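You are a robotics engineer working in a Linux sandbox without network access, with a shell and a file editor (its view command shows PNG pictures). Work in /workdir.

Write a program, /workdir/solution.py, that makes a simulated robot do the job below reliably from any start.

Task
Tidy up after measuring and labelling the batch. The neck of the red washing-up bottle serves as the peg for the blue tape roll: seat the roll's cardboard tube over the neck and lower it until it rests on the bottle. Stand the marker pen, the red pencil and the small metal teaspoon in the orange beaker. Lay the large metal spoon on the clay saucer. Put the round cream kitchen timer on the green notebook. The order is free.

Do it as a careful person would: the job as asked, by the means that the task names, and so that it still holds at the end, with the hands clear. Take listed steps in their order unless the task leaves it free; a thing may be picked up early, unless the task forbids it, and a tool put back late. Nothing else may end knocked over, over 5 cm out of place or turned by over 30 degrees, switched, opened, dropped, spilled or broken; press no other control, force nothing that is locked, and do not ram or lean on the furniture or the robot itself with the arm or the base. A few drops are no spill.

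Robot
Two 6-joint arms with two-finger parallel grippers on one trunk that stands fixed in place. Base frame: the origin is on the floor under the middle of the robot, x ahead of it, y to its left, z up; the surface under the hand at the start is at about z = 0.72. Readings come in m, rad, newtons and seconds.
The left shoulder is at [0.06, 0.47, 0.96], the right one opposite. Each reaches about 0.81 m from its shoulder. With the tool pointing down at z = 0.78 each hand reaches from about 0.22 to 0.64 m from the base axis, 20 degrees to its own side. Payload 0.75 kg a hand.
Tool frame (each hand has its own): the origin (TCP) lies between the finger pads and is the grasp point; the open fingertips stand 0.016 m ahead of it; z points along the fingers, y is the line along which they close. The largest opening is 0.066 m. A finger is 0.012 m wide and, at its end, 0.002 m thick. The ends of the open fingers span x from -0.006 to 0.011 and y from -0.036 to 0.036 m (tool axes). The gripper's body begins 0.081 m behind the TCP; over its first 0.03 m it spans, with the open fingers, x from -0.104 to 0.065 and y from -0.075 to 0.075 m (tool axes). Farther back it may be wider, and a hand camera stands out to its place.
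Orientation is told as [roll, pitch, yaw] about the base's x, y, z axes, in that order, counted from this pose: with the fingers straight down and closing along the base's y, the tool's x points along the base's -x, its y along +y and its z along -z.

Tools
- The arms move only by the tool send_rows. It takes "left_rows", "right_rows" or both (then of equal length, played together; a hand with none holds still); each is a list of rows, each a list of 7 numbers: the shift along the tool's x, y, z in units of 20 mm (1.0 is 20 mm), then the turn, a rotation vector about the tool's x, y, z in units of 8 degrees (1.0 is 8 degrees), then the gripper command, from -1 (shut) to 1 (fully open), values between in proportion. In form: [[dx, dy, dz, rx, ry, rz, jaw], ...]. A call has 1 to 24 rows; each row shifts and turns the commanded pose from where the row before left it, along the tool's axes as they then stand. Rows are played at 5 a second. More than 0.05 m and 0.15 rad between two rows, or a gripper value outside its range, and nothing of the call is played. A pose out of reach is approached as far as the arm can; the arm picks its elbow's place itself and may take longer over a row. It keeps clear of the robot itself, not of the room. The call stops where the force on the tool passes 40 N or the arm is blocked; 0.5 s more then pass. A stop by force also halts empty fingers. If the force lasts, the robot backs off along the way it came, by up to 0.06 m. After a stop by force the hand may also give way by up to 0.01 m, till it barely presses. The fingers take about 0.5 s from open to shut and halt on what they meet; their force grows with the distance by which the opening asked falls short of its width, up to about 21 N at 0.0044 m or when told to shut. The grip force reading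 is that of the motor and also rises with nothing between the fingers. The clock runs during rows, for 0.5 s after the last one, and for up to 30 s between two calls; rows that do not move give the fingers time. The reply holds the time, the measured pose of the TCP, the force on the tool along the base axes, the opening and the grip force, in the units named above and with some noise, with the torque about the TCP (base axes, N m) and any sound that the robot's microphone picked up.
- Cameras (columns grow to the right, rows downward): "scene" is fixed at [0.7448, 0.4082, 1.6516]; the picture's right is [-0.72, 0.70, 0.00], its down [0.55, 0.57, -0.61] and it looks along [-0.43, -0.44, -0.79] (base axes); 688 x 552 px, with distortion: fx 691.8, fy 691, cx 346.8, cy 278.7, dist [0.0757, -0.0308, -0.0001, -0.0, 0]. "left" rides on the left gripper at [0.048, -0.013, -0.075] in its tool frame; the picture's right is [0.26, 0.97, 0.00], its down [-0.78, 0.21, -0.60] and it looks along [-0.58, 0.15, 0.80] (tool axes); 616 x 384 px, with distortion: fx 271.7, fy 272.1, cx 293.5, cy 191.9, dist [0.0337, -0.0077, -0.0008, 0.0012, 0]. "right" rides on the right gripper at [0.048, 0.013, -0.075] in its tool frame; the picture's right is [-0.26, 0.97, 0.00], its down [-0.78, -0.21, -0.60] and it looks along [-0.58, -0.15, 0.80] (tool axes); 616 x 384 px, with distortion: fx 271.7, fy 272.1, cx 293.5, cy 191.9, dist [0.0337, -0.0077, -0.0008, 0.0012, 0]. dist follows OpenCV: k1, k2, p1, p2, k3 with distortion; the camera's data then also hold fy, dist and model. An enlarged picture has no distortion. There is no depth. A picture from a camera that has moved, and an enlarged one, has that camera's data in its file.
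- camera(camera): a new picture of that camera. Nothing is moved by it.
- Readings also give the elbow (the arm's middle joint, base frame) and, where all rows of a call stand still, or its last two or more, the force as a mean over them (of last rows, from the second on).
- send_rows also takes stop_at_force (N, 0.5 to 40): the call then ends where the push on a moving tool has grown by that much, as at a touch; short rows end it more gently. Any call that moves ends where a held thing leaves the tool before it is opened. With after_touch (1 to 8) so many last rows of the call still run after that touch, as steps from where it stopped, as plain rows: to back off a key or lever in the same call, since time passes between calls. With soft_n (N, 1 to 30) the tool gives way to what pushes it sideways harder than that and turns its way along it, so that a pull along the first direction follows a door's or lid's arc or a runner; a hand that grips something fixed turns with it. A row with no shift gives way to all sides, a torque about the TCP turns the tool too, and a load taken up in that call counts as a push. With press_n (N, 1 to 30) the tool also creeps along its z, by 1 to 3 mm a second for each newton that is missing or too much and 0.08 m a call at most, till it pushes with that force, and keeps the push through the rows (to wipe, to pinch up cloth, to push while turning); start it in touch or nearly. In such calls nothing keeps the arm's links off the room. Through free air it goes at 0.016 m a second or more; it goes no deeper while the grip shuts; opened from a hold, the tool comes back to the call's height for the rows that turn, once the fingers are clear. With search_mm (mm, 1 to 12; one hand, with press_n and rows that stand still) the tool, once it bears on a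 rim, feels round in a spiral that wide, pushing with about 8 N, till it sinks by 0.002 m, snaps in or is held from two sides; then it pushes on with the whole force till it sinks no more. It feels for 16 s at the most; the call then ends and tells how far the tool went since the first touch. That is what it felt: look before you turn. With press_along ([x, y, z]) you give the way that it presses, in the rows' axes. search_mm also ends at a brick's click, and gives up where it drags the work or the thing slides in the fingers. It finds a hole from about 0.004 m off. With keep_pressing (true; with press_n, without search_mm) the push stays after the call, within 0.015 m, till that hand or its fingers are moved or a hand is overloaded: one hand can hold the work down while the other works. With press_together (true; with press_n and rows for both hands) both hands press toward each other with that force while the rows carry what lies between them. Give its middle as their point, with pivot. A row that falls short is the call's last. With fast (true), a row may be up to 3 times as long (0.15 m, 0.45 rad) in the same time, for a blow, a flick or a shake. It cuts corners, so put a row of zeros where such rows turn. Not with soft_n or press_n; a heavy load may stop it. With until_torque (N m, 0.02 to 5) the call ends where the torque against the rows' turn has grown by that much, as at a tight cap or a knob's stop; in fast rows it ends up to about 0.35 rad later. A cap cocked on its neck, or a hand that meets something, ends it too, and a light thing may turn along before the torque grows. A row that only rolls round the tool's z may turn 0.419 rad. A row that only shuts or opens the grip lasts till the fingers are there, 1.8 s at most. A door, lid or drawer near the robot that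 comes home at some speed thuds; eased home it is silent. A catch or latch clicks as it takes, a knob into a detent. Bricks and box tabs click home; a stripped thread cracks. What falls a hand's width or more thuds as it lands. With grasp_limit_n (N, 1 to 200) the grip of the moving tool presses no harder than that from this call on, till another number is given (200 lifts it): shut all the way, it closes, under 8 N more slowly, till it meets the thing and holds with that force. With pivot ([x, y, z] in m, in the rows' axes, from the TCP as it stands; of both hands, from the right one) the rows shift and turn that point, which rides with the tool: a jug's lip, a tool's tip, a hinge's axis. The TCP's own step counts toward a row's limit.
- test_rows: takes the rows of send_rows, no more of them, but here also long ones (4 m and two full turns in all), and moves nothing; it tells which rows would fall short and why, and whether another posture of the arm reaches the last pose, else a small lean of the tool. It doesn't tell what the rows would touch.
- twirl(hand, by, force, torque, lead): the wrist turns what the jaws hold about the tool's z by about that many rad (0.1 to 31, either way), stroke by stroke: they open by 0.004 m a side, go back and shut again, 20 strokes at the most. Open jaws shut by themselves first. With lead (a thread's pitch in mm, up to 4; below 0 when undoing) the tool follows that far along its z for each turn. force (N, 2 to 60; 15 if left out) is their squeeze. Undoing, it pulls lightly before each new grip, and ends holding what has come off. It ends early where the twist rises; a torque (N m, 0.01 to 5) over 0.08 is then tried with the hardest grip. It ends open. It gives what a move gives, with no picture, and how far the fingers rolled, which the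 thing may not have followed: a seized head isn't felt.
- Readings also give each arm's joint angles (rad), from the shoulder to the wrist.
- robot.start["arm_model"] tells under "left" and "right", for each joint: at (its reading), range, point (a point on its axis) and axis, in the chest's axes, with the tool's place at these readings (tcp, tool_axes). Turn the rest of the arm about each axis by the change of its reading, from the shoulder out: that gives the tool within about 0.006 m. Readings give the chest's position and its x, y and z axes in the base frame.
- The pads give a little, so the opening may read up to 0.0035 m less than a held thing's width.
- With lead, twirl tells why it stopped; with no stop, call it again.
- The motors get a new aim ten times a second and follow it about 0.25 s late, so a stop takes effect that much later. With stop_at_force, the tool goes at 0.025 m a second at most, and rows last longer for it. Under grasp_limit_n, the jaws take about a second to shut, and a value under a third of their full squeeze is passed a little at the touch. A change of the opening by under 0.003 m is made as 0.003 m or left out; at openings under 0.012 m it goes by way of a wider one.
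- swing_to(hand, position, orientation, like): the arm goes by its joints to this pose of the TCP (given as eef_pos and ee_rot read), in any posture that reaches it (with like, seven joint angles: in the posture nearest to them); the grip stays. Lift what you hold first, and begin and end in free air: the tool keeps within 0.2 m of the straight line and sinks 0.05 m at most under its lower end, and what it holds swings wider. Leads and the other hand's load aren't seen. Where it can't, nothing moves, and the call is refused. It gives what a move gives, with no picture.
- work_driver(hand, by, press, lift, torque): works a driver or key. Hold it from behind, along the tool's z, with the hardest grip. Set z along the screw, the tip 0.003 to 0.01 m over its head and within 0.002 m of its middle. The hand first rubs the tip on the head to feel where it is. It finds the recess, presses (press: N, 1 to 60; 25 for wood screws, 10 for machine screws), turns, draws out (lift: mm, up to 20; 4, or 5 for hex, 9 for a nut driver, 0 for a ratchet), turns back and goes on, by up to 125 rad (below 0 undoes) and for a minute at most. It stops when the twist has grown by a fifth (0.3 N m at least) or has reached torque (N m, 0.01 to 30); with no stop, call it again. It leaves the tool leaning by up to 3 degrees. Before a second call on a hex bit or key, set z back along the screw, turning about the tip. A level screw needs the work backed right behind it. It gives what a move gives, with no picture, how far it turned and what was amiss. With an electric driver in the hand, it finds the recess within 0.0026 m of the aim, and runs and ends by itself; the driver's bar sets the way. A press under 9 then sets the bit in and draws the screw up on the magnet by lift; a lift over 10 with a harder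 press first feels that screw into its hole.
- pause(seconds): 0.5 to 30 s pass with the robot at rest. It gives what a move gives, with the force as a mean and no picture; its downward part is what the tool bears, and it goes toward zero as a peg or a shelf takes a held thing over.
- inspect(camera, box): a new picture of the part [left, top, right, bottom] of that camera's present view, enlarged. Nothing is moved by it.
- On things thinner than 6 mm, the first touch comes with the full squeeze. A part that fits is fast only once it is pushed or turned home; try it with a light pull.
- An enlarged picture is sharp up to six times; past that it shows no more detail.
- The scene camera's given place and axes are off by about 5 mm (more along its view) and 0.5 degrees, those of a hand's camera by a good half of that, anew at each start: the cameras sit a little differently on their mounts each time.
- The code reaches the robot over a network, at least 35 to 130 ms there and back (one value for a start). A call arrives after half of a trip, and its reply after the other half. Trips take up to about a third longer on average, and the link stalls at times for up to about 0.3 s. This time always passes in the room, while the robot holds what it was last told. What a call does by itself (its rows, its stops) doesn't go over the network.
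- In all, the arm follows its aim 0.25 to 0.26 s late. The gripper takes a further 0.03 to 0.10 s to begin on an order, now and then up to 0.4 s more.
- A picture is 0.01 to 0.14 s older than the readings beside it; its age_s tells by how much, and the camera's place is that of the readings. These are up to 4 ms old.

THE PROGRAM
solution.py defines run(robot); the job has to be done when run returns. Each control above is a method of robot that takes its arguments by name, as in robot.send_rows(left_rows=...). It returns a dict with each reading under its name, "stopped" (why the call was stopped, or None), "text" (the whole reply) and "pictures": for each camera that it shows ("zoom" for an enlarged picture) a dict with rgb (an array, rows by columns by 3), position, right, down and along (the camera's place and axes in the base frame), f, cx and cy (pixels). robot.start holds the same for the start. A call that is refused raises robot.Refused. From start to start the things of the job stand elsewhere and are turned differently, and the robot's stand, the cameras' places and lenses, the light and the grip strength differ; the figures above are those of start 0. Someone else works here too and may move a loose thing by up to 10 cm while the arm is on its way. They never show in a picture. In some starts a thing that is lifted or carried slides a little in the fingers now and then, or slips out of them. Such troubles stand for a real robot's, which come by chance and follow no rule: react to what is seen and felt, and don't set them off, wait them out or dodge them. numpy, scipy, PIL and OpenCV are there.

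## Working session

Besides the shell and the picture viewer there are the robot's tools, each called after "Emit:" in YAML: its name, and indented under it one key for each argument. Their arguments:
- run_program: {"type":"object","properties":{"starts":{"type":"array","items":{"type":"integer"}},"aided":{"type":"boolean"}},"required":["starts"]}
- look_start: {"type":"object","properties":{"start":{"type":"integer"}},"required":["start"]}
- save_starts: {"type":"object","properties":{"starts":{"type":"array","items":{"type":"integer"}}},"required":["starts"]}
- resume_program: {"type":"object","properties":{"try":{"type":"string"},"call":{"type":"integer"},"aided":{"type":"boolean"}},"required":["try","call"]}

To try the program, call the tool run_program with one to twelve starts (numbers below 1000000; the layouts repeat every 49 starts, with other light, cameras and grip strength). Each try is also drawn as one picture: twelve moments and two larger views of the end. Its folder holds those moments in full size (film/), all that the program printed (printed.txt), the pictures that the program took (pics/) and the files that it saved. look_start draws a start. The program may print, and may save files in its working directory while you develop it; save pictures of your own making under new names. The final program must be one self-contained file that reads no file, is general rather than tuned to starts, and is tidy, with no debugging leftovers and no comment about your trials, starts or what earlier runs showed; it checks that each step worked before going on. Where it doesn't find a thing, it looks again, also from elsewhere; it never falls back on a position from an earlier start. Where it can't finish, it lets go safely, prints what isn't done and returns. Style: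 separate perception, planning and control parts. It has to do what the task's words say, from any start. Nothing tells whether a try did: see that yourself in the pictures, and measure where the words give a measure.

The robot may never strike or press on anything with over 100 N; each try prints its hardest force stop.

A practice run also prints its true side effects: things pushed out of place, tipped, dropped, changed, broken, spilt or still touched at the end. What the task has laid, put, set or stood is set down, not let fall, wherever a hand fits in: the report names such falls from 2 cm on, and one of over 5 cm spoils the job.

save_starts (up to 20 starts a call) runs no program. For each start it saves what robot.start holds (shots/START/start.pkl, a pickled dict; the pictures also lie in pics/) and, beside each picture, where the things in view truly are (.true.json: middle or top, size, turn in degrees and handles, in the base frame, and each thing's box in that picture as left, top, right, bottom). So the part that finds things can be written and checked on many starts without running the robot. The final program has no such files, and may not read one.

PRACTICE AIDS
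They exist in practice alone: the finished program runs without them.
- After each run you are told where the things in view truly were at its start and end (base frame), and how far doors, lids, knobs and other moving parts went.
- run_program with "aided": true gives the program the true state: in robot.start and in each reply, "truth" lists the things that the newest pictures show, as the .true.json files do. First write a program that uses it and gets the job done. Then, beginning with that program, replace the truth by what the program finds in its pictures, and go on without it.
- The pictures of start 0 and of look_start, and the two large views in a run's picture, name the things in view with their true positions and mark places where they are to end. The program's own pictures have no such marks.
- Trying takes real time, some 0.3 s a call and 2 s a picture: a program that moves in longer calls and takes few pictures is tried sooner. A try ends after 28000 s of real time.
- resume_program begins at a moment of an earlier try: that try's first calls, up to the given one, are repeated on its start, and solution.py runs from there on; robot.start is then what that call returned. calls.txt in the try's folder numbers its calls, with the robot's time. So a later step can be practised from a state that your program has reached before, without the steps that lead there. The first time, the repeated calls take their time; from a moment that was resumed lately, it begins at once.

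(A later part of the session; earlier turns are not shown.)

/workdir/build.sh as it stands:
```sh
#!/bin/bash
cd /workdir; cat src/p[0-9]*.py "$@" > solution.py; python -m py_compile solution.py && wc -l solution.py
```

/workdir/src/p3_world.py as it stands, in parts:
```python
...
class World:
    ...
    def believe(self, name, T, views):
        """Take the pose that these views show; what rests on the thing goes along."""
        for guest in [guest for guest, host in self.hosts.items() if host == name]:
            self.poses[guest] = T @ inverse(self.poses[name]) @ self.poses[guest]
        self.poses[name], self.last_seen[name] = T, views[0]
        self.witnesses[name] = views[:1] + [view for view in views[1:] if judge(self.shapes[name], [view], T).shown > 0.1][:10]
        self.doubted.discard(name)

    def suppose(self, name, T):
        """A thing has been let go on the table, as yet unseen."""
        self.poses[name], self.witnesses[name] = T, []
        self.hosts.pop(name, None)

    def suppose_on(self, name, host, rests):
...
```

Emit:
run_program:
  starts: [111,112,113,114,115,116,117,118]
  aided: true

```text
start 111: the program ran to its end; ended at 518 s after 354 calls; force stops 0; side effects: none; picture: runs/045_start111/film.png
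truly, at the start (base frame, m): kitchen timer middle [0.544, -0.348, 0.737], turned 122.0 degrees; notebook middle [0.303, -0.459, 0.726], turned -46.0 degrees; spoon middle [0.236, 0.01, 0.729], turned 77.0 degrees; plant saucer middle [0.498, 0.244, 0.734], turned -90.0 degrees; marker pen middle [0.354, -0.029, 0.729], turned -132.0 degrees; orange beaker middle [0.574, -0.105, 0.778], turned 163.0 degrees; pencil middle [0.38, -0.12, 0.724], turned 0.0 degrees; teaspoon middle [0.41, -0.193, 0.727], turned -141.0 degrees; masking tape middle [0.37, 0.1, 0.732], turned -90.0 degrees; washing-up liquid middle [0.565, 0.024, 0.832], turned 108.0 degrees; dial middle [0.544, -0.348, 0.768], turned to 0.0 degrees (shut 0.0, open 355.0); white bottle cap middle [0.731, -0.307, 1.099], turned -46.0 degrees; big vinegar bottle middle [0.731, -0.307, 0.913], turned -46.0 degrees
truly, at the end (base frame, m): kitchen timer middle [0.307, -0.456, 0.75], turned 39.0 degrees; notebook middle [0.303, -0.459, 0.726], turned -46.0 degrees; spoon middle [0.541, 0.262, 0.746], turned -152.0 degrees; plant saucer middle [0.498, 0.244, 0.734], turned -90.0 degrees; marker pen middle [0.574, -0.114, 0.787], turned -159.0 degrees; orange beaker middle [0.575, -0.104, 0.778], turned 163.0 degrees; pencil middle [0.547, -0.104, 0.804], turned 46.0 degrees; teaspoon middle [0.581, -0.095, 0.787], turned -142.0 degrees; masking tape middle [0.564, 0.025, 0.861], turned -28.0 degrees; washing-up liquid middle [0.565, 0.024, 0.832], turned 108.0 degrees; dial middle [0.307, -0.456, 0.781], turned to 0.0 degrees (shut 0.0, open 355.0)
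truly, parts that move: dial turns from 0 (shut) to 355 (open) degrees: 0 at the start, 0 to 0 on the way, 0 at the end

start 112: the program ran to its end; ended at 551 s after 386 calls; force stops 0; side effects: none; picture: runs/045_start112/film.png
truly, at the start (base frame, m): kitchen timer middle [0.563, -0.207, 0.737], turned -158.0 degrees; notebook middle [0.331, -0.39, 0.726], turned 90.0 degrees; spoon middle [0.286, 0.108, 0.729], turned -87.0 degrees; plant saucer middle [0.514, 0.29, 0.734], turned 135.0 degrees; marker pen middle [0.385, -0.012, 0.729], turned -2.0 degrees; orange beaker middle [0.593, -0.001, 0.778], turned -5.0 degrees; pencil middle [0.365, -0.078, 0.724], turned 12.0 degrees; teaspoon middle [0.433, -0.162, 0.727], turned -29.0 degrees; masking tape middle [0.383, 0.105, 0.732], turned -177.0 degrees; washing-up liquid middle [0.527, 0.099, 0.832], turned 9.0 degrees; dial middle [0.563, -0.207, 0.768], turned to 0.0 degrees (shut 0.0, open 355.0); white bottle cap middle [0.781, -0.257, 1.099], turned -46.0 degrees
truly, at the end (base frame, m): kitchen timer middle [0.336, -0.384, 0.75], turned -61.0 degrees; notebook middle [0.331, -0.39, 0.726], turned 90.0 degrees; spoon middle [0.473, 0.289, 0.746], turned 0.0 degrees; plant saucer middle [0.514, 0.29, 0.734], turned 135.0 degrees; marker pen middle [0.587, 0.009, 0.787], turned -119.0 degrees; orange beaker middle [0.594, -0.001, 0.778], turned -5.0 degrees; pencil middle [0.604, 0.008, 0.8], turned 66.0 degrees; teaspoon middle [0.605, 0.01, 0.789], turned -139.0 degrees; masking tape middle [0.526, 0.1, 0.86], turned -150.0 degrees; washing-up liquid middle [0.527, 0.099, 0.832], turned 9.0 degrees; dial middle [0.336, -0.384, 0.781], turned to 0.0 degrees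 (shut 0.0, open 355.0)
truly, parts that move: dial turns from 0 (shut) to 355 (open) degrees: 0 at the start, 0 to 0 on the way, 0 at the end
the right arm was stopped: stopped in row 5 (right hand): the held thing left the tool; the commanded pose is now the measured one

start 113: the program ran to its end; ended at 784 s after 463 calls; force stops 0; side effects: none; picture: runs/045_start113/film.png
truly, at the start (base frame, m): kitchen timer middle [0.528, -0.287, 0.737], turned 101.0 degrees; notebook middle [0.309, -0.521, 0.726], turned -148.0 degrees; spoon middle [0.239, -0.075, 0.729], turned 92.0 degrees; plant saucer middle [0.53, 0.192, 0.734], turned -25.0 degrees; marker pen middle [0.373, -0.131, 0.729], turned 0.0 degrees; orange beaker middle [0.575, -0.122, 0.778], turned 68.0 degrees; pencil middle [0.369, -0.248, 0.724], turned -168.0 degrees; teaspoon middle [0.288, -0.309, 0.727], turned 1.0 degrees; masking tape middle [0.407, 0.021, 0.732], turned 177.0 degrees; washing-up liquid middle [0.621, 0.038, 0.832], turned 24.0 degrees; white bottle cap middle [0.731, -0.357, 1.099], turned -46.0 degrees; dial middle [0.528, -0.287, 0.768], turned to 0.0 degrees (shut 0.0, open 355.0)
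truly, at the end (base frame, m): kitchen timer middle [0.307, -0.52, 0.75], turned -38.0 degrees; notebook middle [0.309, -0.521, 0.726], turned -148.0 degrees; spoon middle [0.57, 0.206, 0.746], turned -164.0 degrees; plant saucer middle [0.53, 0.192, 0.734], turned -25.0 degrees; marker pen middle [0.583, -0.118, 0.789], turned -153.0 degrees; orange beaker middle [0.575, -0.122, 0.778], turned 68.0 degrees; pencil middle [0.562, -0.135, 0.799], turned 84.0 degrees; teaspoon middle [0.598, -0.114, 0.791], turned -157.0 degrees; masking tape middle [0.617, 0.037, 0.858], turned -118.0 degrees; washing-up liquid middle [0.622, 0.038, 0.832], turned 24.0 degrees; dial middle [0.307, -0.52, 0.781], turned to 0.0 degrees (shut 0.0, open 355.0)
truly, parts that move: dial turns from 0 (shut) to 355 (open) degrees: 0 at the start, 0 to 0 on the way, 0 at the end
the marker is not where it was
the teaspoon is not to be seen
the teaspoon is not to be seen
not done: the teaspoon is not known to be on or in the beaker

start 114: the program ran to its end; ended at 482 s after 372 calls; force stops 0; side effects: none; picture: runs/045_start114/film.png
truly, at the start (base frame, m): kitchen timer middle [0.543, -0.255, 0.737], turned 96.0 degrees; notebook middle [0.392, -0.422, 0.726], turned 177.0 degrees; spoon middle [0.274, 0.183, 0.729], turned -94.0 degrees; plant saucer middle [0.516, 0.308, 0.734], turned 9.0 degrees; marker pen middle [0.424, 0.031, 0.729], turned 177.0 degrees; orange beaker middle [0.616, -0.053, 0.778], turned -60.0 degrees; pencil middle [0.382, -0.076, 0.724], turned 2.0 degrees; teaspoon middle [0.471, -0.141, 0.727], turned 18.0 degrees; masking tape middle [0.431, 0.116, 0.732], turned 90.0 degrees; washing-up liquid middle [0.667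, 0.152, 0.832], turned 106.0 degrees; dial middle [0.543, -0.255, 0.768], turned to 0.0 degrees (shut 0.0, open 355.0)
truly, at the end (base frame, m): kitchen timer middle [0.391, -0.42, 0.75], turned 138.0 degrees; notebook middle [0.392, -0.422, 0.726], turned 177.0 degrees; spoon middle [0.475, 0.308, 0.746], turned -1.0 degrees; plant saucer middle [0.516, 0.308, 0.734], turned 9.0 degrees; marker pen middle [0.599, -0.041, 0.79], turned -153.0 degrees; orange beaker middle [0.617, -0.053, 0.778], turned -60.0 degrees; pencil middle [0.633, -0.052, 0.799], turned 27.0 degrees; teaspoon middle [0.627, -0.043, 0.788], turned -139.0 degrees; masking tape middle [0.667, 0.152, 0.861], turned 162.0 degrees; washing-up liquid middle [0.667, 0.152, 0.832], turned 106.0 degrees; dial middle [0.391, -0.42, 0.781], turned to 0.0 degrees (shut 0.0, open 355.0)
truly, parts that move: dial turns from 0 (shut) to 355 (open) degrees: 0 at the start, 0 to 0 on the way, 0 at the end

start 115: the program ran to its end; ended at 596 s after 437 calls; force stops 0; side effects: none; picture: runs/045_start115/film.png
truly, at the start (base frame, m): kitchen timer middle [0.443, -0.092, 0.737], turned 115.0 degrees; notebook middle [0.353, -0.319, 0.726], turned -38.0 degrees; spoon middle [0.261, 0.135, 0.729], turned -91.0 degrees; plant saucer middle [0.531, 0.34, 0.734], turned -10.0 degrees; marker pen middle [0.493, 0.068, 0.729], turned 167.0 degrees; orange beaker middle [0.638, 0.054, 0.778], turned -113.0 degrees; pencil middle [0.297, -0.005, 0.724], turned 16.0 degrees; teaspoon middle [0.283, -0.099, 0.727], turned 1.0 degrees; masking tape middle [0.358, 0.186, 0.732], turned 173.0 degrees; washing-up liquid middle [0.527, 0.184, 0.832], turned -27.0 degrees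; dial middle [0.443, -0.092, 0.768], turned to 0.0 degrees (shut 0.0, open 355.0)
truly, at the end (base frame, m): kitchen timer middle [0.352, -0.322, 0.75], turned 36.0 degrees; notebook middle [0.353, -0.319, 0.726], turned -38.0 degrees; spoon middle [0.492, 0.331, 0.746], turned 13.0 degrees; plant saucer middle [0.531, 0.34, 0.734], turned -10.0 degrees; marker pen middle [0.647, 0.045, 0.788], turned -74.0 degrees; orange beaker middle [0.638, 0.054, 0.778], turned -113.0 degrees; pencil middle [0.656, 0.059, 0.8], turned -19.0 degrees; teaspoon middle [0.616, 0.034, 0.791], turned 45.0 degrees; masking tape middle [0.527, 0.183, 0.861], turned 141.0 degrees; washing-up liquid middle [0.527, 0.184, 0.832], turned -27.0 degrees; dial middle [0.352, -0.322, 0.781], turned to 0.0 degrees (shut 0.0, open 355.0)
truly, parts that move: dial turns from 0 (shut) to 355 (open) degrees: 0 at the start, 0 to 0 on the way, 0 at the end

start 116: the program ran to its end; ended at 539 s after 426 calls; force stops 0; side effects: none; picture: runs/045_start116/film.png
truly, at the start (base frame, m): kitchen timer middle [0.539, -0.268, 0.737], turned -100.0 degrees; notebook middle [0.371, -0.407, 0.726], turned 81.0 degrees; spoon middle [0.236, 0.001, 0.729], turned -90.0 degrees; plant saucer middle [0.476, 0.208, 0.734], turned 89.0 degrees; marker pen middle [0.392, -0.049, 0.729], turned -175.0 degrees; orange beaker middle [0.657, -0.123, 0.778], turned 115.0 degrees; pencil middle [0.31, -0.132, 0.724], turned -172.0 degrees; teaspoon middle [0.45, -0.204, 0.727], turned -91.0 degrees; masking tape middle [0.419, 0.052, 0.732], turned 87.0 degrees; washing-up liquid middle [0.536, -0.03, 0.832], turned 167.0 degrees; dial middle [0.539, -0.268, 0.768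], turned to 0.0 degrees (shut 0.0, open 355.0); white bottle cap middle [0.731, -0.357, 1.099], turned -46.0 degrees; big vinegar bottle middle [0.731, -0.357, 0.913], turned -46.0 degrees
truly, at the end (base frame, m): kitchen timer middle [0.371, -0.401, 0.75], turned -43.0 degrees; notebook middle [0.371, -0.407, 0.726], turned 81.0 degrees; spoon middle [0.453, 0.237, 0.746], turned -51.0 degrees; plant saucer middle [0.476, 0.208, 0.734], turned 89.0 degrees; marker pen middle [0.677, -0.128, 0.792], turned 43.0 degrees; orange beaker middle [0.657, -0.123, 0.778], turned 115.0 degrees; pencil middle [0.659, -0.107, 0.798], turned -127.0 degrees; teaspoon middle [0.665, -0.112, 0.788], turned -135.0 degrees; masking tape middle [0.536, -0.028, 0.861], turned 26.0 degrees; washing-up liquid middle [0.536, -0.03, 0.833], turned 167.0 degrees; dial middle [0.371, -0.401, 0.781], turned to 0.0 degrees (shut 0.0, open 355.0)
truly, parts that move: dial turns from 0 (shut) to 355 (open) degrees: 0 at the start, 0 to 0 on the way, 0 at the end
the spoon is not where it was

start 117: the program ran to its end; ended at 640 s after 444 calls; force stops 0; side effects: none; picture: runs/045_start117/film.png
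truly, at the start (base frame, m): kitchen timer middle [0.452, -0.285, 0.737], turned -88.0 degrees; notebook middle [0.349, -0.46, 0.726], turned 71.0 degrees; spoon middle [0.238, 0.061, 0.729], turned -101.0 degrees; plant saucer middle [0.465, 0.257, 0.734], turned -8.0 degrees; marker pen middle [0.368, -0.028, 0.729], turned 41.0 degrees; orange beaker middle [0.637, -0.099, 0.778], turned 160.0 degrees; pencil middle [0.354, -0.121, 0.724], turned -169.0 degrees; teaspoon middle [0.265, -0.191, 0.727], turned 5.0 degrees; masking tape middle [0.37, 0.1, 0.732], turned -90.0 degrees; washing-up liquid middle [0.517, -0.01, 0.832], turned -45.0 degrees; dial middle [0.452, -0.285, 0.768], turned to 0.0 degrees (shut 0.0, open 355.0); big vinegar bottle middle [0.731, -0.307, 0.913], turned -46.0 degrees
truly, at the end (base frame, m): kitchen timer middle [0.35, -0.456, 0.75], turned -145.0 degrees; notebook middle [0.349, -0.46, 0.726], turned 71.0 degrees; spoon middle [0.436, 0.282, 0.746], turned -37.0 degrees; plant saucer middle [0.465, 0.257, 0.734], turned -8.0 degrees; marker pen middle [0.632, -0.078, 0.791], turned 105.0 degrees; orange beaker middle [0.638, -0.099, 0.778], turned 160.0 degrees; pencil middle [0.625, -0.094, 0.798], turned -37.0 degrees; teaspoon middle [0.647, -0.092, 0.787], turned -149.0 degrees; masking tape middle [0.516, -0.01, 0.861], turned -104.0 degrees; washing-up liquid middle [0.517, -0.01, 0.832], turned -45.0 degrees; dial middle [0.35, -0.456, 0.781], turned to 0.0 degrees (shut 0.0, open 355.0)
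truly, parts that move: dial turns from 0 (shut) to 355 (open) degrees: 0 at the start, 0 to 0 on the way, 0 at the end
the right arm was stopped: stopped in row 4 (right hand): the held thing left the tool; the commanded pose is now the measured one

start 118: the program ran to its end; ended at 587 s after 447 calls; force stops 0; side effects: none; picture: runs/045_start118/film.png
truly, at the start (base frame, m): kitchen timer middle [0.508, -0.256, 0.737], turned 6.0 degrees; notebook middle [0.296, -0.242, 0.726], turned 63.0 degrees; spoon middle [0.303, 0.221, 0.729], turned -92.0 degrees; plant saucer middle [0.48, 0.352, 0.734], turned -85.0 degrees; marker pen middle [0.412, 0.042, 0.729], turned 167.0 degrees; orange beaker middle [0.547, -0.008, 0.778], turned 173.0 degrees; pencil middle [0.386, -0.017, 0.724], turned -10.0 degrees; teaspoon middle [0.278, -0.078, 0.727], turned -178.0 degrees; masking tape middle [0.419, 0.151, 0.732], turned 83.0 degrees; washing-up liquid middle [0.663, 0.094, 0.832], turned 150.0 degrees; dial middle [0.508, -0.256, 0.768], turned to 0.0 degrees (shut 0.0, open 355.0)
truly, at the end (base frame, m): kitchen timer middle [0.298, -0.238, 0.75], turned -19.0 degrees; notebook middle [0.296, -0.242, 0.726], turned 63.0 degrees; spoon middle [0.441, 0.353, 0.746], turned -3.0 degrees; plant saucer middle [0.48, 0.352, 0.734], turned -85.0 degrees; marker pen middle [0.555, -0.017, 0.788], turned 8.0 degrees; orange beaker middle [0.548, -0.008, 0.778], turned 173.0 degrees; pencil middle [0.545, -0.015, 0.801], turned 90.0 degrees; teaspoon middle [0.56, 0.001, 0.789], turned -150.0 degrees; masking tape middle [0.661, 0.095, 0.859], turned 95.0 degrees; washing-up liquid middle [0.663, 0.094, 0.832], turned 149.0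 degrees; dial middle [0.298, -0.238, 0.781], turned to 0.0 degrees (shut 0.0, open 355.0)
truly, parts that move: dial turns from 0 (shut) to 355 (open) degrees: 0 at the start, 0 to 0 on the way, 0 at the end
the marker is not where it was
```

```bash
cd /workdir; grep -A60 "PLAN teaspoon" runs/045_start113/log.txt | grep -v "lower\|in hand\|track beaker" | cut -c1-170 | head -40; grep -h "confirm tape" runs/045*/log.txt | cut -c24-36 | xargs; for s in 116 118; do grep -B2 "PRINT" runs/045_start$s/log.txt | cut -c1-150; done
```

```text
 500 PLAN teaspoon  right 1.7 [0.33 0.47 0.08]
 527    shut call 224 w 8.3 tcp 241,-311,17
 530    take call 225 w 8.3 true 289,-310,58 yaw 1.0 tilt 1 
 577    set_down call 243 w  true 597,-113,71 yaw -153.0 tilt 76 thought 588,-118,68
 605 PLAN marker  right 2.1 [0.52 0.55 0.31]
 621   #23 track marker here -0.02/0.9 other 0.78 by 57 at 376,-129,0 yaw 0 moved 0.0 DOUBT true 301,-139,9 yaw -1.0 tilt 0
 626   #24 track marker here -0.04/0.9 other 0.90 by 72 at 376,-129,0 yaw 0 moved 0.0 DOUBT true 301,-139,9 yaw -1.0 tilt 0
 626 PRINT the marker is not where it was
 645   #25 track marker here 0.01/0.6 other 0.91 by 71 at 305,-138,0 yaw -1 moved 70.7  true 301,-139,9 yaw -1.0 tilt 0
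 646   #25 confirm teaspoon s 0.76/0.5 at 307,-128,0 yaw -1 moved 297.3  true 597,-113,71 yaw -153.0 tilt 76
 677   #26 refine marker s 0.77/1.1 at 304,-137,0 yaw 0 moved 1.9  
 683 PLAN marker  right 1.9 [0.47 0.59 0.2 ]
 713    shut call 301 w 15.5 tcp 254,-137,20
 715    take call 302 w 15.5 true 304,-138,60 yaw 0.0 tilt 1 
 759    set_down call 319 w  true 583,-118,69 yaw -153.0 tilt 69 thought 588,-118,66
 774   #31 track teaspoon here 0.02/0.9 other 0.33 by 148 at 307,-128,0 yaw -1 moved 0.0 DOUBT true 598,-114,71 yaw -156.0 tilt 77
 775   #31 find teaspoon s 0.40/0.7 at 307,-128,0 yaw -1 moved 0.0 DOUBT true 598,-114,71 yaw -156.0 tilt 77
 782 PLAN pencil  right 1.0 [0.48 0.43 0.3 ]
 797   #32 track pencil here 0.92/0.4 other 0.92 by 0 at 371,-248,0 yaw -168 moved 0.2  
 805   #33 track pencil here 0.93/0.5 other 0.93 by 0 at 371,-248,0 yaw -168 moved 0.0  
 812    shut call 342 w 6.1 tcp 432,-234,17
 815    take call 343 w 6.1 true 370,-246,55 yaw -168.0 tilt 1 
 853    set_down call 360 w  true 562,-135,79 yaw 84.0 tilt 109 thought 575,-138,79
 866   #36 confirm teaspoon s 0.54/0.3 at 593,-116,66 yaw -155 moved 0.0 DOUBT true 598,-114,71 yaw -157.0 tilt 77
 867   #36 find teaspoon s 0.54/0.3 at 560,-146,0 yaw -154 moved 106.3  true 598,-114,71 yaw -157.0 tilt 77
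 899   #37 refine teaspoon s 0.30/0.8 DOUBT true 598,-114,71 yaw -157.0 tilt 77
1001   #38 find teaspoon s 0.39/2.3 s 0.41/2.2 DOUBT true 598,-114,71 yaw -157.0 tilt 77
1001 PRINT the teaspoon is not to be seen
1099   #39 find teaspoon s 0.39/2.9 s 0.40/2.8 DOUBT true 598,-114,71 yaw -157.0 tilt 77
1099 PRINT the teaspoon is not to be seen
1099 PRINT not done: the teaspoon is not known to be on or in the beaker
1099 end, calls 463 MB 485
0 tilt 1 0.9 0 tilt 2 0.8 tilt 15 0.9 0 tilt 1 0.9 0 tilt 0 0.8 0 tilt 2 0.8 0 tilt 4 0.8 0 tilt 8 0.9
 407   #12 track spoon here 0.13/1.7 other 0.78 by 93 at 237,2,0 yaw -90 moved 0.0 DOUBT true 258,95,9 yaw -90.0 tilt 0
 414   #13 track spoon here 0.14/1.7 other 0.72 by 88 at 237,2,0 yaw -90 moved 0.0 DOUBT true 258,95,9 yaw -90.0 tilt 0
 414 PRINT the spoon is not where it was
 608   #23 track marker here 0.01/1.0 other 0.76 by 92 at 408,41,0 yaw 167 moved 0.0 DOUBT true 498,75,9 yaw 162.0 tilt 0
 615   #24 track marker here 0.01/1.0 other 0.75 by 92 at 408,41,0 yaw 167 moved 0.0 DOUBT true 498,75,9 yaw 162.0 tilt 0
 615 PRINT the marker is not where it was
```

```bash
cd /workdir; python - <<'EOF'
p='/workdir/src/p3_world.py';s=open(p).read()
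a='''        self.poses[name], self.witnesses[name] = T, []
        self.hosts.pop(name, None)
'''
assert a in s
open(p,'w').write(s.replace(a,a+'        self.doubted.discard(name)\n'))
EOF
./build.sh dev/debug.py; grep -A10 "PLAN tape" runs/045_start113/log.txt | cut -c1-150; for s in 112 117; do grep -B5 -A3 "PRINT" runs/045_start$s/log.txt | cut -c1-150; done; grep -h "lower" runs/045*/log.txt | awk '{for(i=3;i<NF-1;i++){split($i,a,"/"); if(a[2]>=11||a[1]>=4){print;break}}}' | cut -c5-
```

```text
2226 solution.py
 304 PLAN tape  left 1.2 [0.83 0.98 0.65]
 333    shut call 132 w 20.9 tcp 448,43,25
 336    take call 133 w 18.7 true 410,18,59 yaw -180.0 tilt 9 
 349   #9 in hand 0.87 resid 6,2,-1 tilt+13 -> shift -4,1,2 swing -2 resid 2,1,-4 tilt+10
 366    lower 3/5 2/4 -1/5 3/7 miss -1,-1,3
 372    set_down call 150 w  true 617,37,138 yaw -118.0 tilt 15 thought 622,39,140
 388   #11 confirm tape  tilt 15 0.92 at 622,37,128 yaw 24 moved 8.5  true 617,37,138 yaw -118.0 tilt 15
 391 PLAN spoon  left 2.2 [0.27 0.79 1.  ]
 417    shut call 177 w 1.4 tcp 247,-81,18
 419    take call 178 w 1.4 true 246,-79,63 yaw 81.0 tilt 68 
 420 PLAN spoon  left 1.0 [0.83 0.21 0.3 ]
 601   #24 in hand 0.93 resid -1,2,-2 tilt+2 -> shift 0,1,3 swing -1 resid -2,-0,-0 tilt+1
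 614    lower 0/5 1/4 0/5 0/4 miss -1,1,-1
 618    set_down call 277 w  true 587,9,67 yaw -119.0 tilt 66 thought 591,5,65
 639 PLAN pencil  right 1.1 [0.37 0.48 0.48]
 665    shut call 308 w 6.0 tcp 417,-71,16
 667 PRINT the right arm was stopped: stopped in row 5 (right hand): the held thing left the tool
 669    retake right moved -1,-0,-3
 684   #29 track pencil here 0.47/0.7 other 0.92 by 4 at 368,-81,0 yaw 11 moved 0.0  
 725   #30 refine pencil s 0.81/2.4 at 371,-83,0 yaw 12 moved 3.7  
 562    lower -1/6 0/6 -2/6 -1/8 miss 0,0,-1
 566    set_down call 258 w  true 649,-92,68 yaw -147.0 tilt 68 thought 652,-93,69
 594 PLAN marker  right 2.1 [0.66 0.43 0.08]
 627    shut call 294 w 15.6 tcp 327,-65,22
 630    take call 295 w 15.6 true 368,-31,58 yaw 43.0 tilt 0 
 634 PRINT the right arm was stopped: stopped in row 4 (right hand): the held thing left the tool
 638    retake right moved 0,0,-0
 657   #24 track marker here -0.02/0.6 other 0.96 by 54 at 319,-39,0 yaw 43 moved 53.7  true 315,-41,10 yaw 43.0 tilt 72
 704   #25 refine marker s 0.76/2.2 at 319,-39,0 yaw 44 moved 0.8  
    lower 0/4 -0/3 -0/5 -0/4 -0/5 -0/4 3/13 miss 2,1,3
    lower 4/5 1/6 2/7 1/7 miss -0,-1,2
```

Emit:
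run_program:
  starts: [119,120,121,99,100,105,107,108]
  aided: true

```text
start 119: the program ran to its end; ended at 533 s after 370 calls; force stops 0; side effects: none; picture: runs/046_start119/film.png
truly, at the start (base frame, m): kitchen timer middle [0.524, -0.406, 0.737], turned 99.0 degrees; notebook middle [0.318, -0.439, 0.726], turned -111.0 degrees; spoon middle [0.223, -0.028, 0.729], turned -87.0 degrees; plant saucer middle [0.42, 0.19, 0.734], turned -90.0 degrees; marker pen middle [0.482, -0.083, 0.729], turned -103.0 degrees; orange beaker middle [0.577, -0.145, 0.778], turned 19.0 degrees; pencil middle [0.295, -0.145, 0.724], turned -179.0 degrees; teaspoon middle [0.328, -0.248, 0.727], turned -30.0 degrees; masking tape middle [0.358, 0.019, 0.732], turned 158.0 degrees; washing-up liquid middle [0.579, -0.009, 0.832], turned -82.0 degrees; dial middle [0.524, -0.406, 0.768], turned to 0.0 degrees (shut 0.0, open 355.0); white bottle cap middle [0.731, -0.357, 1.099], turned -46.0 degrees; big vinegar bottle middle [0.731, -0.357, 0.913], turned -46.0 degrees
truly, at the end (base frame, m): kitchen timer middle [0.321, -0.439, 0.75], turned 7.0 degrees; notebook middle [0.318, -0.439, 0.726], turned -111.0 degrees; spoon middle [0.406, 0.151, 0.747], turned 60.0 degrees; plant saucer middle [0.42, 0.19, 0.734], turned -90.0 degrees; marker pen middle [0.579, -0.138, 0.787], turned 37.0 degrees; orange beaker middle [0.577, -0.145, 0.778], turned 19.0 degrees; pencil middle [0.574, -0.142, 0.804], turned -91.0 degrees; teaspoon middle [0.595, -0.138, 0.789], turned -161.0 degrees; masking tape middle [0.578, -0.009, 0.861], turned 119.0 degrees; washing-up liquid middle [0.579, -0.009, 0.832], turned -82.0 degrees; dial middle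 [0.321, -0.439, 0.781], turned to 0.6 degrees (shut 0.0, open 355.0)
truly, parts that move: dial turns from 0 (shut) to 355 (open) degrees: 0 at the start, 0 to 0.7 on the way, 0.6 at the end
the timer is not where it was

start 120: the program ran to its end; ended at 663 s after 448 calls; force stops 0; side effects: none; picture: runs/046_start120/film.png
truly, at the start (base frame, m): kitchen timer middle [0.514, -0.236, 0.737], turned 29.0 degrees; notebook middle [0.362, -0.472, 0.726], turned -71.0 degrees; spoon middle [0.246, 0.141, 0.729], turned -77.0 degrees; plant saucer middle [0.501, 0.259, 0.734], turned 97.0 degrees; marker pen middle [0.247, -0.056, 0.729], turned -16.0 degrees; orange beaker middle [0.67, -0.076, 0.778], turned 134.0 degrees; pencil middle [0.38, -0.12, 0.724], turned 0.0 degrees; teaspoon middle [0.311, -0.169, 0.727], turned -16.0 degrees; masking tape middle [0.421, 0.054, 0.732], turned 169.0 degrees; washing-up liquid middle [0.54, -0.045, 0.832], turned -83.0 degrees; dial middle [0.514, -0.236, 0.768], turned to 0.0 degrees (shut 0.0, open 355.0); white bottle cap middle [0.731, -0.307, 1.099], turned -46.0 degrees
truly, at the end (base frame, m): kitchen timer middle [0.366, -0.474, 0.75], turned -65.0 degrees; notebook middle [0.362, -0.472, 0.726], turned -71.0 degrees; spoon middle [0.531, 0.285, 0.746], turned -138.0 degrees; plant saucer middle [0.501, 0.259, 0.734], turned 97.0 degrees; marker pen middle [0.668, -0.082, 0.787], turned -161.0 degrees; orange beaker middle [0.67, -0.075, 0.778], turned 134.0 degrees; pencil middle [0.639, -0.073, 0.806], turned 43.0 degrees; teaspoon middle [0.667, -0.063, 0.787], turned -112.0 degrees; masking tape middle [0.54, -0.045, 0.861], turned -128.0 degrees; washing-up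 liquid middle [0.54, -0.045, 0.832], turned -83.0 degrees; dial middle [0.366, -0.474, 0.781], turned to 0.1 degrees (shut 0.0, open 355.0)
truly, parts that move: dial turns from 0 (shut) to 355 (open) degrees: 0 at the start, 0 to 0.1 on the way, 0.1 at the end
the right arm was stopped: stopped in row 10 (right hand): the held thing left the tool; the commanded pose is now the measured one

start 121: the program ran to its end; ended at 567 s after 439 calls; force stops 0; side effects: none; picture: runs/046_start121/film.png
truly, at the start (base frame, m): kitchen timer middle [0.513, -0.152, 0.737], turned -154.0 degrees; notebook middle [0.31, -0.305, 0.726], turned -128.0 degrees; spoon middle [0.26, 0.18, 0.729], turned -90.0 degrees; plant saucer middle [0.42, 0.34, 0.734], turned -90.0 degrees; marker pen middle [0.388, 0.105, 0.729], turned -178.0 degrees; orange beaker middle [0.657, 0.045, 0.778], turned -82.0 degrees; pencil middle [0.339, 0.014, 0.724], turned 4.0 degrees; teaspoon middle [0.323, -0.101, 0.727], turned -55.0 degrees; masking tape middle [0.417, 0.193, 0.732], turned -88.0 degrees; washing-up liquid middle [0.562, 0.234, 0.832], turned 109.0 degrees; dial middle [0.513, -0.152, 0.768], turned to 0.0 degrees (shut 0.0, open 355.0)
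truly, at the end (base frame, m): kitchen timer middle [0.309, -0.305, 0.75], turned 144.0 degrees; notebook middle [0.31, -0.305, 0.726], turned -128.0 degrees; spoon middle [0.388, 0.365, 0.746], turned -38.0 degrees; plant saucer middle [0.42, 0.34, 0.734], turned -90.0 degrees; marker pen middle [0.651, 0.043, 0.786], turned 164.0 degrees; orange beaker middle [0.657, 0.046, 0.778], turned -82.0 degrees; pencil middle [0.679, 0.042, 0.8], turned -138.0 degrees; teaspoon middle [0.66, 0.059, 0.787], turned -148.0 degrees; masking tape middle [0.564, 0.236, 0.86], turned -88.0 degrees; washing-up liquid middle [0.562, 0.234, 0.832], turned 109.0 degrees; dial middle [0.309, -0.305, 0.781], turned to 0.0 degrees (shut 0.0, open 355.0)
truly, parts that move: dial turns from 0 (shut) to 355 (open) degrees: 0 at the start, 0 to 0 on the way, 0 at the end
the teaspoon is not where it was

start 99: the program ran to its end; ended at 676 s after 506 calls; force stops 0; side effects: none; picture: runs/046_start99/film.png
truly, at the start (base frame, m): kitchen timer middle [0.533, -0.183, 0.737], turned 143.0 degrees; notebook middle [0.307, -0.311, 0.726], turned -62.0 degrees; spoon middle [0.237, 0.1, 0.729], turned -78.0 degrees; plant saucer middle [0.42, 0.34, 0.734], turned -90.0 degrees; marker pen middle [0.418, 0.051, 0.729], turned 11.0 degrees; orange beaker middle [0.579, 0.025, 0.778], turned 36.0 degrees; pencil middle [0.366, -0.04, 0.724], turned 7.0 degrees; teaspoon middle [0.322, -0.116, 0.727], turned 15.0 degrees; masking tape middle [0.383, 0.179, 0.732], turned -11.0 degrees; washing-up liquid middle [0.591, 0.235, 0.832], turned -136.0 degrees; dial middle [0.533, -0.183, 0.768], turned to 0.0 degrees (shut 0.0, open 355.0)
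truly, at the end (base frame, m): kitchen timer middle [0.309, -0.311, 0.75], turned 116.0 degrees; notebook middle [0.307, -0.311, 0.726], turned -62.0 degrees; spoon middle [0.415, 0.381, 0.746], turned -77.0 degrees; plant saucer middle [0.42, 0.34, 0.734], turned -90.0 degrees; marker pen middle [0.59, 0.022, 0.787], turned -153.0 degrees; orange beaker middle [0.58, 0.025, 0.778], turned 36.0 degrees; pencil middle [0.583, 0.015, 0.802], turned 156.0 degrees; teaspoon middle [0.594, 0.037, 0.789], turned -142.0 degrees; masking tape middle [0.59, 0.233, 0.859], turned -32.0 degrees; washing-up liquid middle [0.591, 0.235, 0.833], turned -135.0 degrees; dial middle [0.309, -0.311, 0.781], turned to 1.0 degrees (shut 0.0, open 355.0)
truly, parts that move: dial turns from 0 (shut) to 355 (open) degrees: 0 at the start, 0 to 3.8 on the way, 1 at the end
the right arm was stopped: stopped in row 8 (right hand): the held thing left the tool; the commanded pose is now the measured one
the timer is not where it was
the right hand did not get the pencil

start 100: the program ran to its end; ended at 517 s after 388 calls; force stops 0; side effects: none; picture: runs/046_start100/film.png
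truly, at the start (base frame, m): kitchen timer middle [0.453, -0.201, 0.737], turned -83.0 degrees; notebook middle [0.283, -0.271, 0.726], turned -84.0 degrees; spoon middle [0.212, 0.207, 0.729], turned 71.0 degrees; plant saucer middle [0.423, 0.303, 0.734], turned -5.0 degrees; marker pen middle [0.33, 0.01, 0.729], turned 0.0 degrees; orange beaker middle [0.5, -0.07, 0.778], turned -90.0 degrees; pencil middle [0.318, -0.03, 0.724], turned -178.0 degrees; teaspoon middle [0.358, -0.097, 0.727], turned -154.0 degrees; masking tape middle [0.358, 0.12, 0.732], turned -116.0 degrees; washing-up liquid middle [0.573, 0.044, 0.832], turned 133.0 degrees; dial middle [0.453, -0.201, 0.768], turned to 0.0 degrees (shut 0.0, open 355.0); white bottle cap middle [0.681, -0.257, 1.099], turned -46.0 degrees; big vinegar bottle middle [0.681, -0.257, 0.913], turned -46.0 degrees
truly, at the end (base frame, m): kitchen timer middle [0.288, -0.272, 0.75], turned -26.0 degrees; notebook middle [0.283, -0.271, 0.726], turned -84.0 degrees; spoon middle [0.397, 0.335, 0.747], turned -61.0 degrees; plant saucer middle [0.423, 0.303, 0.734], turned -5.0 degrees; marker pen middle [0.493, -0.07, 0.786], turned -35.0 degrees; orange beaker middle [0.501, -0.069, 0.778], turned -90.0 degrees; pencil middle [0.499, -0.077, 0.807], turned -99.0 degrees; teaspoon middle [0.501, -0.06, 0.786], turned -124.0 degrees; masking tape middle [0.573, 0.045, 0.86], turned -85.0 degrees; washing-up liquid middle [0.573, 0.044, 0.832], turned 133.0 degrees; dial middle [0.288, -0.272, 0.781], turned to 0.0 degrees (shut 0.0, open 355.0)
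truly, parts that move: dial turns from 0 (shut) to 355 (open) degrees: 0 at the start, 0 to 0 on the way, 0 at the end

start 105: the program ran to its end; ended at 779 s after 558 calls; force stops 0; side effects: none; picture: runs/046_start105/film.png
truly, at the start (base frame, m): kitchen timer middle [0.536, -0.259, 0.737], turned -126.0 degrees; notebook middle [0.306, -0.359, 0.726], turned 88.0 degrees; spoon middle [0.241, 0.138, 0.729], turned -68.0 degrees; plant saucer middle [0.396, 0.258, 0.734], turned -88.0 degrees; marker pen middle [0.267, -0.052, 0.729], turned -146.0 degrees; orange beaker middle [0.491, -0.099, 0.778], turned 66.0 degrees; pencil middle [0.309, -0.158, 0.724], turned -2.0 degrees; teaspoon middle [0.388, -0.205, 0.727], turned 170.0 degrees; masking tape middle [0.389, 0.08, 0.732], turned -18.0 degrees; washing-up liquid middle [0.634, 0.097, 0.832], turned -15.0 degrees; dial middle [0.536, -0.259, 0.768], turned to 0.0 degrees (shut 0.0, open 355.0); white bottle cap middle [0.731, -0.307, 1.099], turned -46.0 degrees; big vinegar bottle middle [0.731, -0.307, 0.913], turned -46.0 degrees
truly, at the end (base frame, m): kitchen timer middle [0.308, -0.355, 0.75], turned -39.0 degrees; notebook middle [0.306, -0.359, 0.726], turned 88.0 degrees; spoon middle [0.36, 0.28, 0.746], turned -62.0 degrees; plant saucer middle [0.396, 0.258, 0.734], turned -88.0 degrees; marker pen middle [0.491, -0.104, 0.787], turned 97.0 degrees; orange beaker middle [0.492, -0.099, 0.778], turned 66.0 degrees; pencil middle [0.485, -0.101, 0.806], turned 146.0 degrees; teaspoon middle [0.506, -0.111, 0.789], turned 177.0 degrees; masking tape middle [0.634, 0.097, 0.861], turned -44.0 degrees; washing-up liquid middle [0.634, 0.097, 0.832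], turned -15.0 degrees; dial middle [0.308, -0.355, 0.781], turned to 0.0 degrees (shut 0.0, open 355.0)
truly, parts that move: dial turns from 0 (shut) to 355 (open) degrees: 0 at the start, 0 to 0 on the way, 0 at the end
the spoon is not where it was
the right hand did not get the teaspoon
the right hand did not get the teaspoon

start 107: the program ran to its end; ended at 517 s after 364 calls; force stops 0; side effects: none; picture: runs/046_start107/film.png
truly, at the start (base frame, m): kitchen timer middle [0.518, -0.261, 0.737], turned 58.0 degrees; notebook middle [0.329, -0.341, 0.726], turned 84.0 degrees; spoon middle [0.261, 0.268, 0.729], turned -92.0 degrees; plant saucer middle [0.468, 0.358, 0.734], turned -101.0 degrees; marker pen middle [0.366, 0.063, 0.729], turned 2.0 degrees; orange beaker middle [0.644, 0.067, 0.778], turned 40.0 degrees; pencil middle [0.366, -0.077, 0.724], turned 28.0 degrees; teaspoon middle [0.262, -0.186, 0.727], turned -145.0 degrees; masking tape middle [0.428, 0.187, 0.732], turned 91.0 degrees; washing-up liquid middle [0.631, 0.211, 0.832], turned -74.0 degrees; dial middle [0.518, -0.261, 0.768], turned to 0.0 degrees (shut 0.0, open 355.0)
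truly, at the end (base frame, m): kitchen timer middle [0.329, -0.335, 0.75], turned 7.0 degrees; notebook middle [0.329, -0.341, 0.726], turned 84.0 degrees; spoon middle [0.435, 0.381, 0.746], turned -38.0 degrees; plant saucer middle [0.468, 0.358, 0.734], turned -101.0 degrees; marker pen middle [0.652, 0.06, 0.789], turned 112.0 degrees; orange beaker middle [0.644, 0.067, 0.778], turned 40.0 degrees; pencil middle [0.64, 0.051, 0.798], turned 108.0 degrees; teaspoon middle [0.622, 0.044, 0.792], turned 42.0 degrees; masking tape middle [0.63, 0.211, 0.861], turned 43.0 degrees; washing-up liquid middle [0.631, 0.211, 0.832], turned -74.0 degrees; dial middle [0.329, -0.335, 0.781], turned to 0.0 degrees (shut 0.0, open 355.0)
truly, parts that move: dial turns from 0 (shut) to 355 (open) degrees: 0 at the start, 0 to 0 on the way, 0 at the end

start 108: the program ran to its end; ended at 488 s after 359 calls; force stops 0; side effects: none; picture: runs/046_start108/film.png
truly, at the start (base frame, m): kitchen timer middle [0.505, -0.226, 0.737], turned -164.0 degrees; notebook middle [0.395, -0.409, 0.726], turned -91.0 degrees; spoon middle [0.243, 0.15, 0.729], turned 105.0 degrees; plant saucer middle [0.432, 0.208, 0.734], turned 88.0 degrees; marker pen middle [0.359, -0.058, 0.729], turned -6.0 degrees; orange beaker middle [0.616, -0.092, 0.778], turned -150.0 degrees; pencil middle [0.338, -0.123, 0.724], turned -164.0 degrees; teaspoon middle [0.345, -0.239, 0.727], turned -6.0 degrees; masking tape middle [0.384, 0.056, 0.732], turned -85.0 degrees; washing-up liquid middle [0.601, 0.129, 0.832], turned 7.0 degrees; dial middle [0.505, -0.226, 0.768], turned to 0.0 degrees (shut 0.0, open 355.0)
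truly, at the end (base frame, m): kitchen timer middle [0.394, -0.411, 0.75], turned -122.0 degrees; notebook middle [0.395, -0.409, 0.726], turned -91.0 degrees; spoon middle [0.407, 0.178, 0.746], turned 55.0 degrees; plant saucer middle [0.432, 0.208, 0.734], turned 88.0 degrees; marker pen middle [0.625, -0.095, 0.787], turned -165.0 degrees; orange beaker middle [0.617, -0.092, 0.778], turned -150.0 degrees; pencil middle [0.627, -0.077, 0.801], turned -179.0 degrees; teaspoon middle [0.634, -0.083, 0.79], turned -153.0 degrees; masking tape middle [0.601, 0.127, 0.861], turned -131.0 degrees; washing-up liquid middle [0.601, 0.128, 0.832], turned 8.0 degrees; dial middle [0.394, -0.411, 0.781], turned to 0.0 degrees (shut 0.0, open 355.0)
truly, parts that move: dial turns from 0 (shut) to 355 (open) degrees: 0 at the start, 0 to 0 on the way, 0 at the end
the spoon is not where it was
```

```bash
cd /workdir; grep -h "confirm tape" runs/046*/log.txt | cut -c24-36 | xargs; echo == 99;  head -24 runs/046_start99/log.txt | cut -c1-150;  grep -B5 -A1 "get the pencil" runs/046_start99/log.txt | cut -c1-150; echo == 105; grep -A22 -m1 "PLAN teaspoon" runs/046_start105/log.txt | cut -c1-150; echo == 119; head -16 runs/046_start119/log.txt | cut -c1-150
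```

```text
0 tilt 3 0.9 0 tilt 1 0.8 0 tilt 2 0.9 0 tilt 1 0.7 0 tilt 2 0.9 0 tilt 1 0.8 0 tilt 5 0.8 0 tilt 7 0.9
== 99
  35    retake left moved -0,-0,-1
 119    retake right moved -0,-0,-0
 236 PLAN timer  right 0.3 [0.24 0.59 0.51]
 245   #2 track timer here 0.71/1.4 other 0.73 by 2 at 533,-185,0 yaw 0 moved 0.1  
 255   #3 track timer here 0.64/1.4 other 0.67 by 2 at 533,-185,0 yaw 0 moved 0.4  
 266    shut call 94 w 61.0 tcp 533,-189,27
 270    take call 95 w 60.8 true 529,-185,25 yaw 144.0 tilt 0 
 274 PRINT the right arm was stopped: stopped in row 8 (right hand): the held thing left the tool
 279    retake right moved -0,-0,-1
 295   #4 track timer here -0.00/0.7 other 0.73 by 108 at 436,-230,0 yaw 0 moved 107.7  true 435,-227,17 yaw 176.0 tilt 0
 336   #5 refine timer s 0.74/1.8 at 436,-229,0 yaw 0 moved 0.5  
 337 PLAN timer  right 0.4 [0.1  0.45 0.64]
 349   #6 track timer here 0.07/1.1 other 0.75 by 94 at 436,-229,0 yaw 0 moved 0.0 DOUBT true 431,-133,17 yaw 177.0 tilt 0
 352   #7 track timer here 0.10/1.1 other 0.81 by 94 at 436,-229,0 yaw 0 moved 0.0 DOUBT true 431,-133,17 yaw 177.0 tilt 0
 352 PRINT the timer is not where it was
 372   #8 track timer here -0.02/0.4 other 0.82 by 94 at 431,-135,0 yaw 0 moved 94.2  true 431,-133,17 yaw 177.0 tilt 0
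 406   #9 refine timer s 0.80/2.5 at 431,-134,0 yaw 0 moved 0.6  
 408 PLAN timer  right 0.3 [0.95 0.59 0.15]
 432    shut call 187 w 61.0 tcp 428,-133,27
 435    take call 188 w 61.0 true 429,-135,62 yaw 177.0 tilt 0 
 443   #12 in hand 0.83 resid 1,-3,1 tilt-0
 461    lower 1/5 1/4 1/5 1/6 -0/4 0/4 1/7 miss 2,3,1
 464    set_down call 208 w  true 309,-311,30 yaw 116.0 tilt 0 thought 311,-312,43
 476   #14 confirm timer 0.79 at 310,-312,13 yaw 118 moved 1.0  
 752    take call 390 w 15.7 true 417,50,60 yaw 10.0 tilt 0 
 770   #32 in hand 0.96 resid 3,1,-1 tilt+3 -> shift 1,1,3 swing 2 resid -0,2,-1 tilt+1
 784    lower 1/5 0/5 0/5 0/6 miss 0,-2,0
 787    set_down call 410 w  true 590,22,67 yaw -153.0 tilt 67 thought 589,19,65
 809 PLAN pencil  right 0.8 [0.43 0.51 0.57]
 832 PRINT the right hand did not get the pencil
 856 PLAN pencil  right 0.9 [0.44 0.59 0.47]
== 105
 601 PLAN teaspoon  right 1.5 [0.61 0.13 0.4 ]
 622    shut call 269 w 0.0 tcp 447,-214,18
 622 PRINT the right hand did not get the teaspoon
 640   #24 track teaspoon here 0.68/0.7 other 0.81 by 141 at 389,-202,0 yaw 2 moved 141.5  true 389,-203,7 yaw 172.0 tilt 5
 674   #25 refine teaspoon s 0.48/2.9 DOUBT true 389,-203,7 yaw 172.0 tilt 5
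 775 PLAN teaspoon  right 1.8 [0.36 0.09 0.  ]
 801    shut call 362 w 0.0 tcp 439,-209,17
 801 PRINT the right hand did not get the teaspoon
 822   #29 track teaspoon here 0.34/0.7 other 0.83 by 11 at 394,-193,0 yaw 171 moved 10.7  true 391,-195,7 yaw 176.0 tilt 5
 855   #30 refine teaspoon s 0.74/3.0 at 390,-194,0 yaw 175 moved 5.9  true 391,-195,7 yaw 176.0 tilt 5
 858 PLAN teaspoon  right 2.8 [0.21 0.23 0.  ]
 862    retake right moved -1,0,-1
 883    shut call 415 w 8.2 tcp 444,-201,17
 885    take call 416 w 8.2 true 388,-199,52 yaw 175.0 tilt 1 
 897   #33 in hand 0.98 resid 0,-1,1 tilt+1 -> shift 1,-1,-2 swing 1 resid 1,1,3 tilt+2
 912    lower 0/9 1/8 1/9 0/10 miss 1,0,0
 917    set_down call 436 w  true 506,-102,68 yaw -164.0 tilt 73 thought 499,-118,70
 937 PLAN marker  left 0.5 [0.54 0.59 0.17]
 965    shut call 470 w 15.6 tcp 317,-21,21
 967    take call 471 w 15.6 true 268,-54,61 yaw -146.0 tilt 0 
 977   #38 in hand 0.98 resid -0,1,-1 tilt+0 -> shift 2,1,-0 swing -0 resid -1,0,1 tilt+0
 999    lower 1/3 -2/6 -1/4 -2/5 miss -1,1,-2
1004    set_down call 493 w  true 489,-104,67 yaw 98.0 tilt 66 thought 503,-101,66
== 119
  34    retake left moved -1,0,-1
 211 PLAN timer  right 0.3 [0.81 0.63 0.06]
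 232   #2 track timer here -0.04/1.0 other 0.79 by 47 at 524,-406,0 yaw 0 moved 0.0 DOUBT true 530,-358,17 yaw 84.0 tilt 0
 239   #3 track timer here -0.03/1.0 other 0.80 by 47 at 524,-406,0 yaw 0 moved 0.0 DOUBT true 530,-358,17 yaw 84.0 tilt 0
 239 PRINT the timer is not where it was
 255   #4 track timer here -0.00/0.4 other 0.97 by 48 at 531,-358,0 yaw 0 moved 47.7  true 530,-358,17 yaw 84.0 tilt 0
 293   #5 refine timer s 0.78/2.3 at 531,-358,0 yaw 0 moved 0.2  
 294 PLAN timer  right 0.3 [0.84 0.63 0.82]
 320   #7 track timer here 0.80/0.9 other 0.81 by 1 at 531,-358,0 yaw 0 moved 0.1  
 327    shut call 124 w 61.1 tcp 529,-350,25
 330    take call 125 w 61.1 true 532,-358,66 yaw 85.0 tilt 0 
 338   #8 in hand 1.00 resid 0,-0,0 tilt-0 -> shift 1,0,1 swing -1 resid 2,1,1 tilt-1
 356    lower 0/5 -0/3 -0/3 -0/5 0/5 1/5 1/5 miss 1,0,1
 361    set_down call 144 w  true 321,-439,30 yaw 7.0 tilt 0 thought 321,-439,43
 372   #10 confirm timer 0.89 at 323,-438,13 yaw 70 moved 2.2  
 374 PLAN tape  right 1.1 [0.32 0.98 0.22]
```

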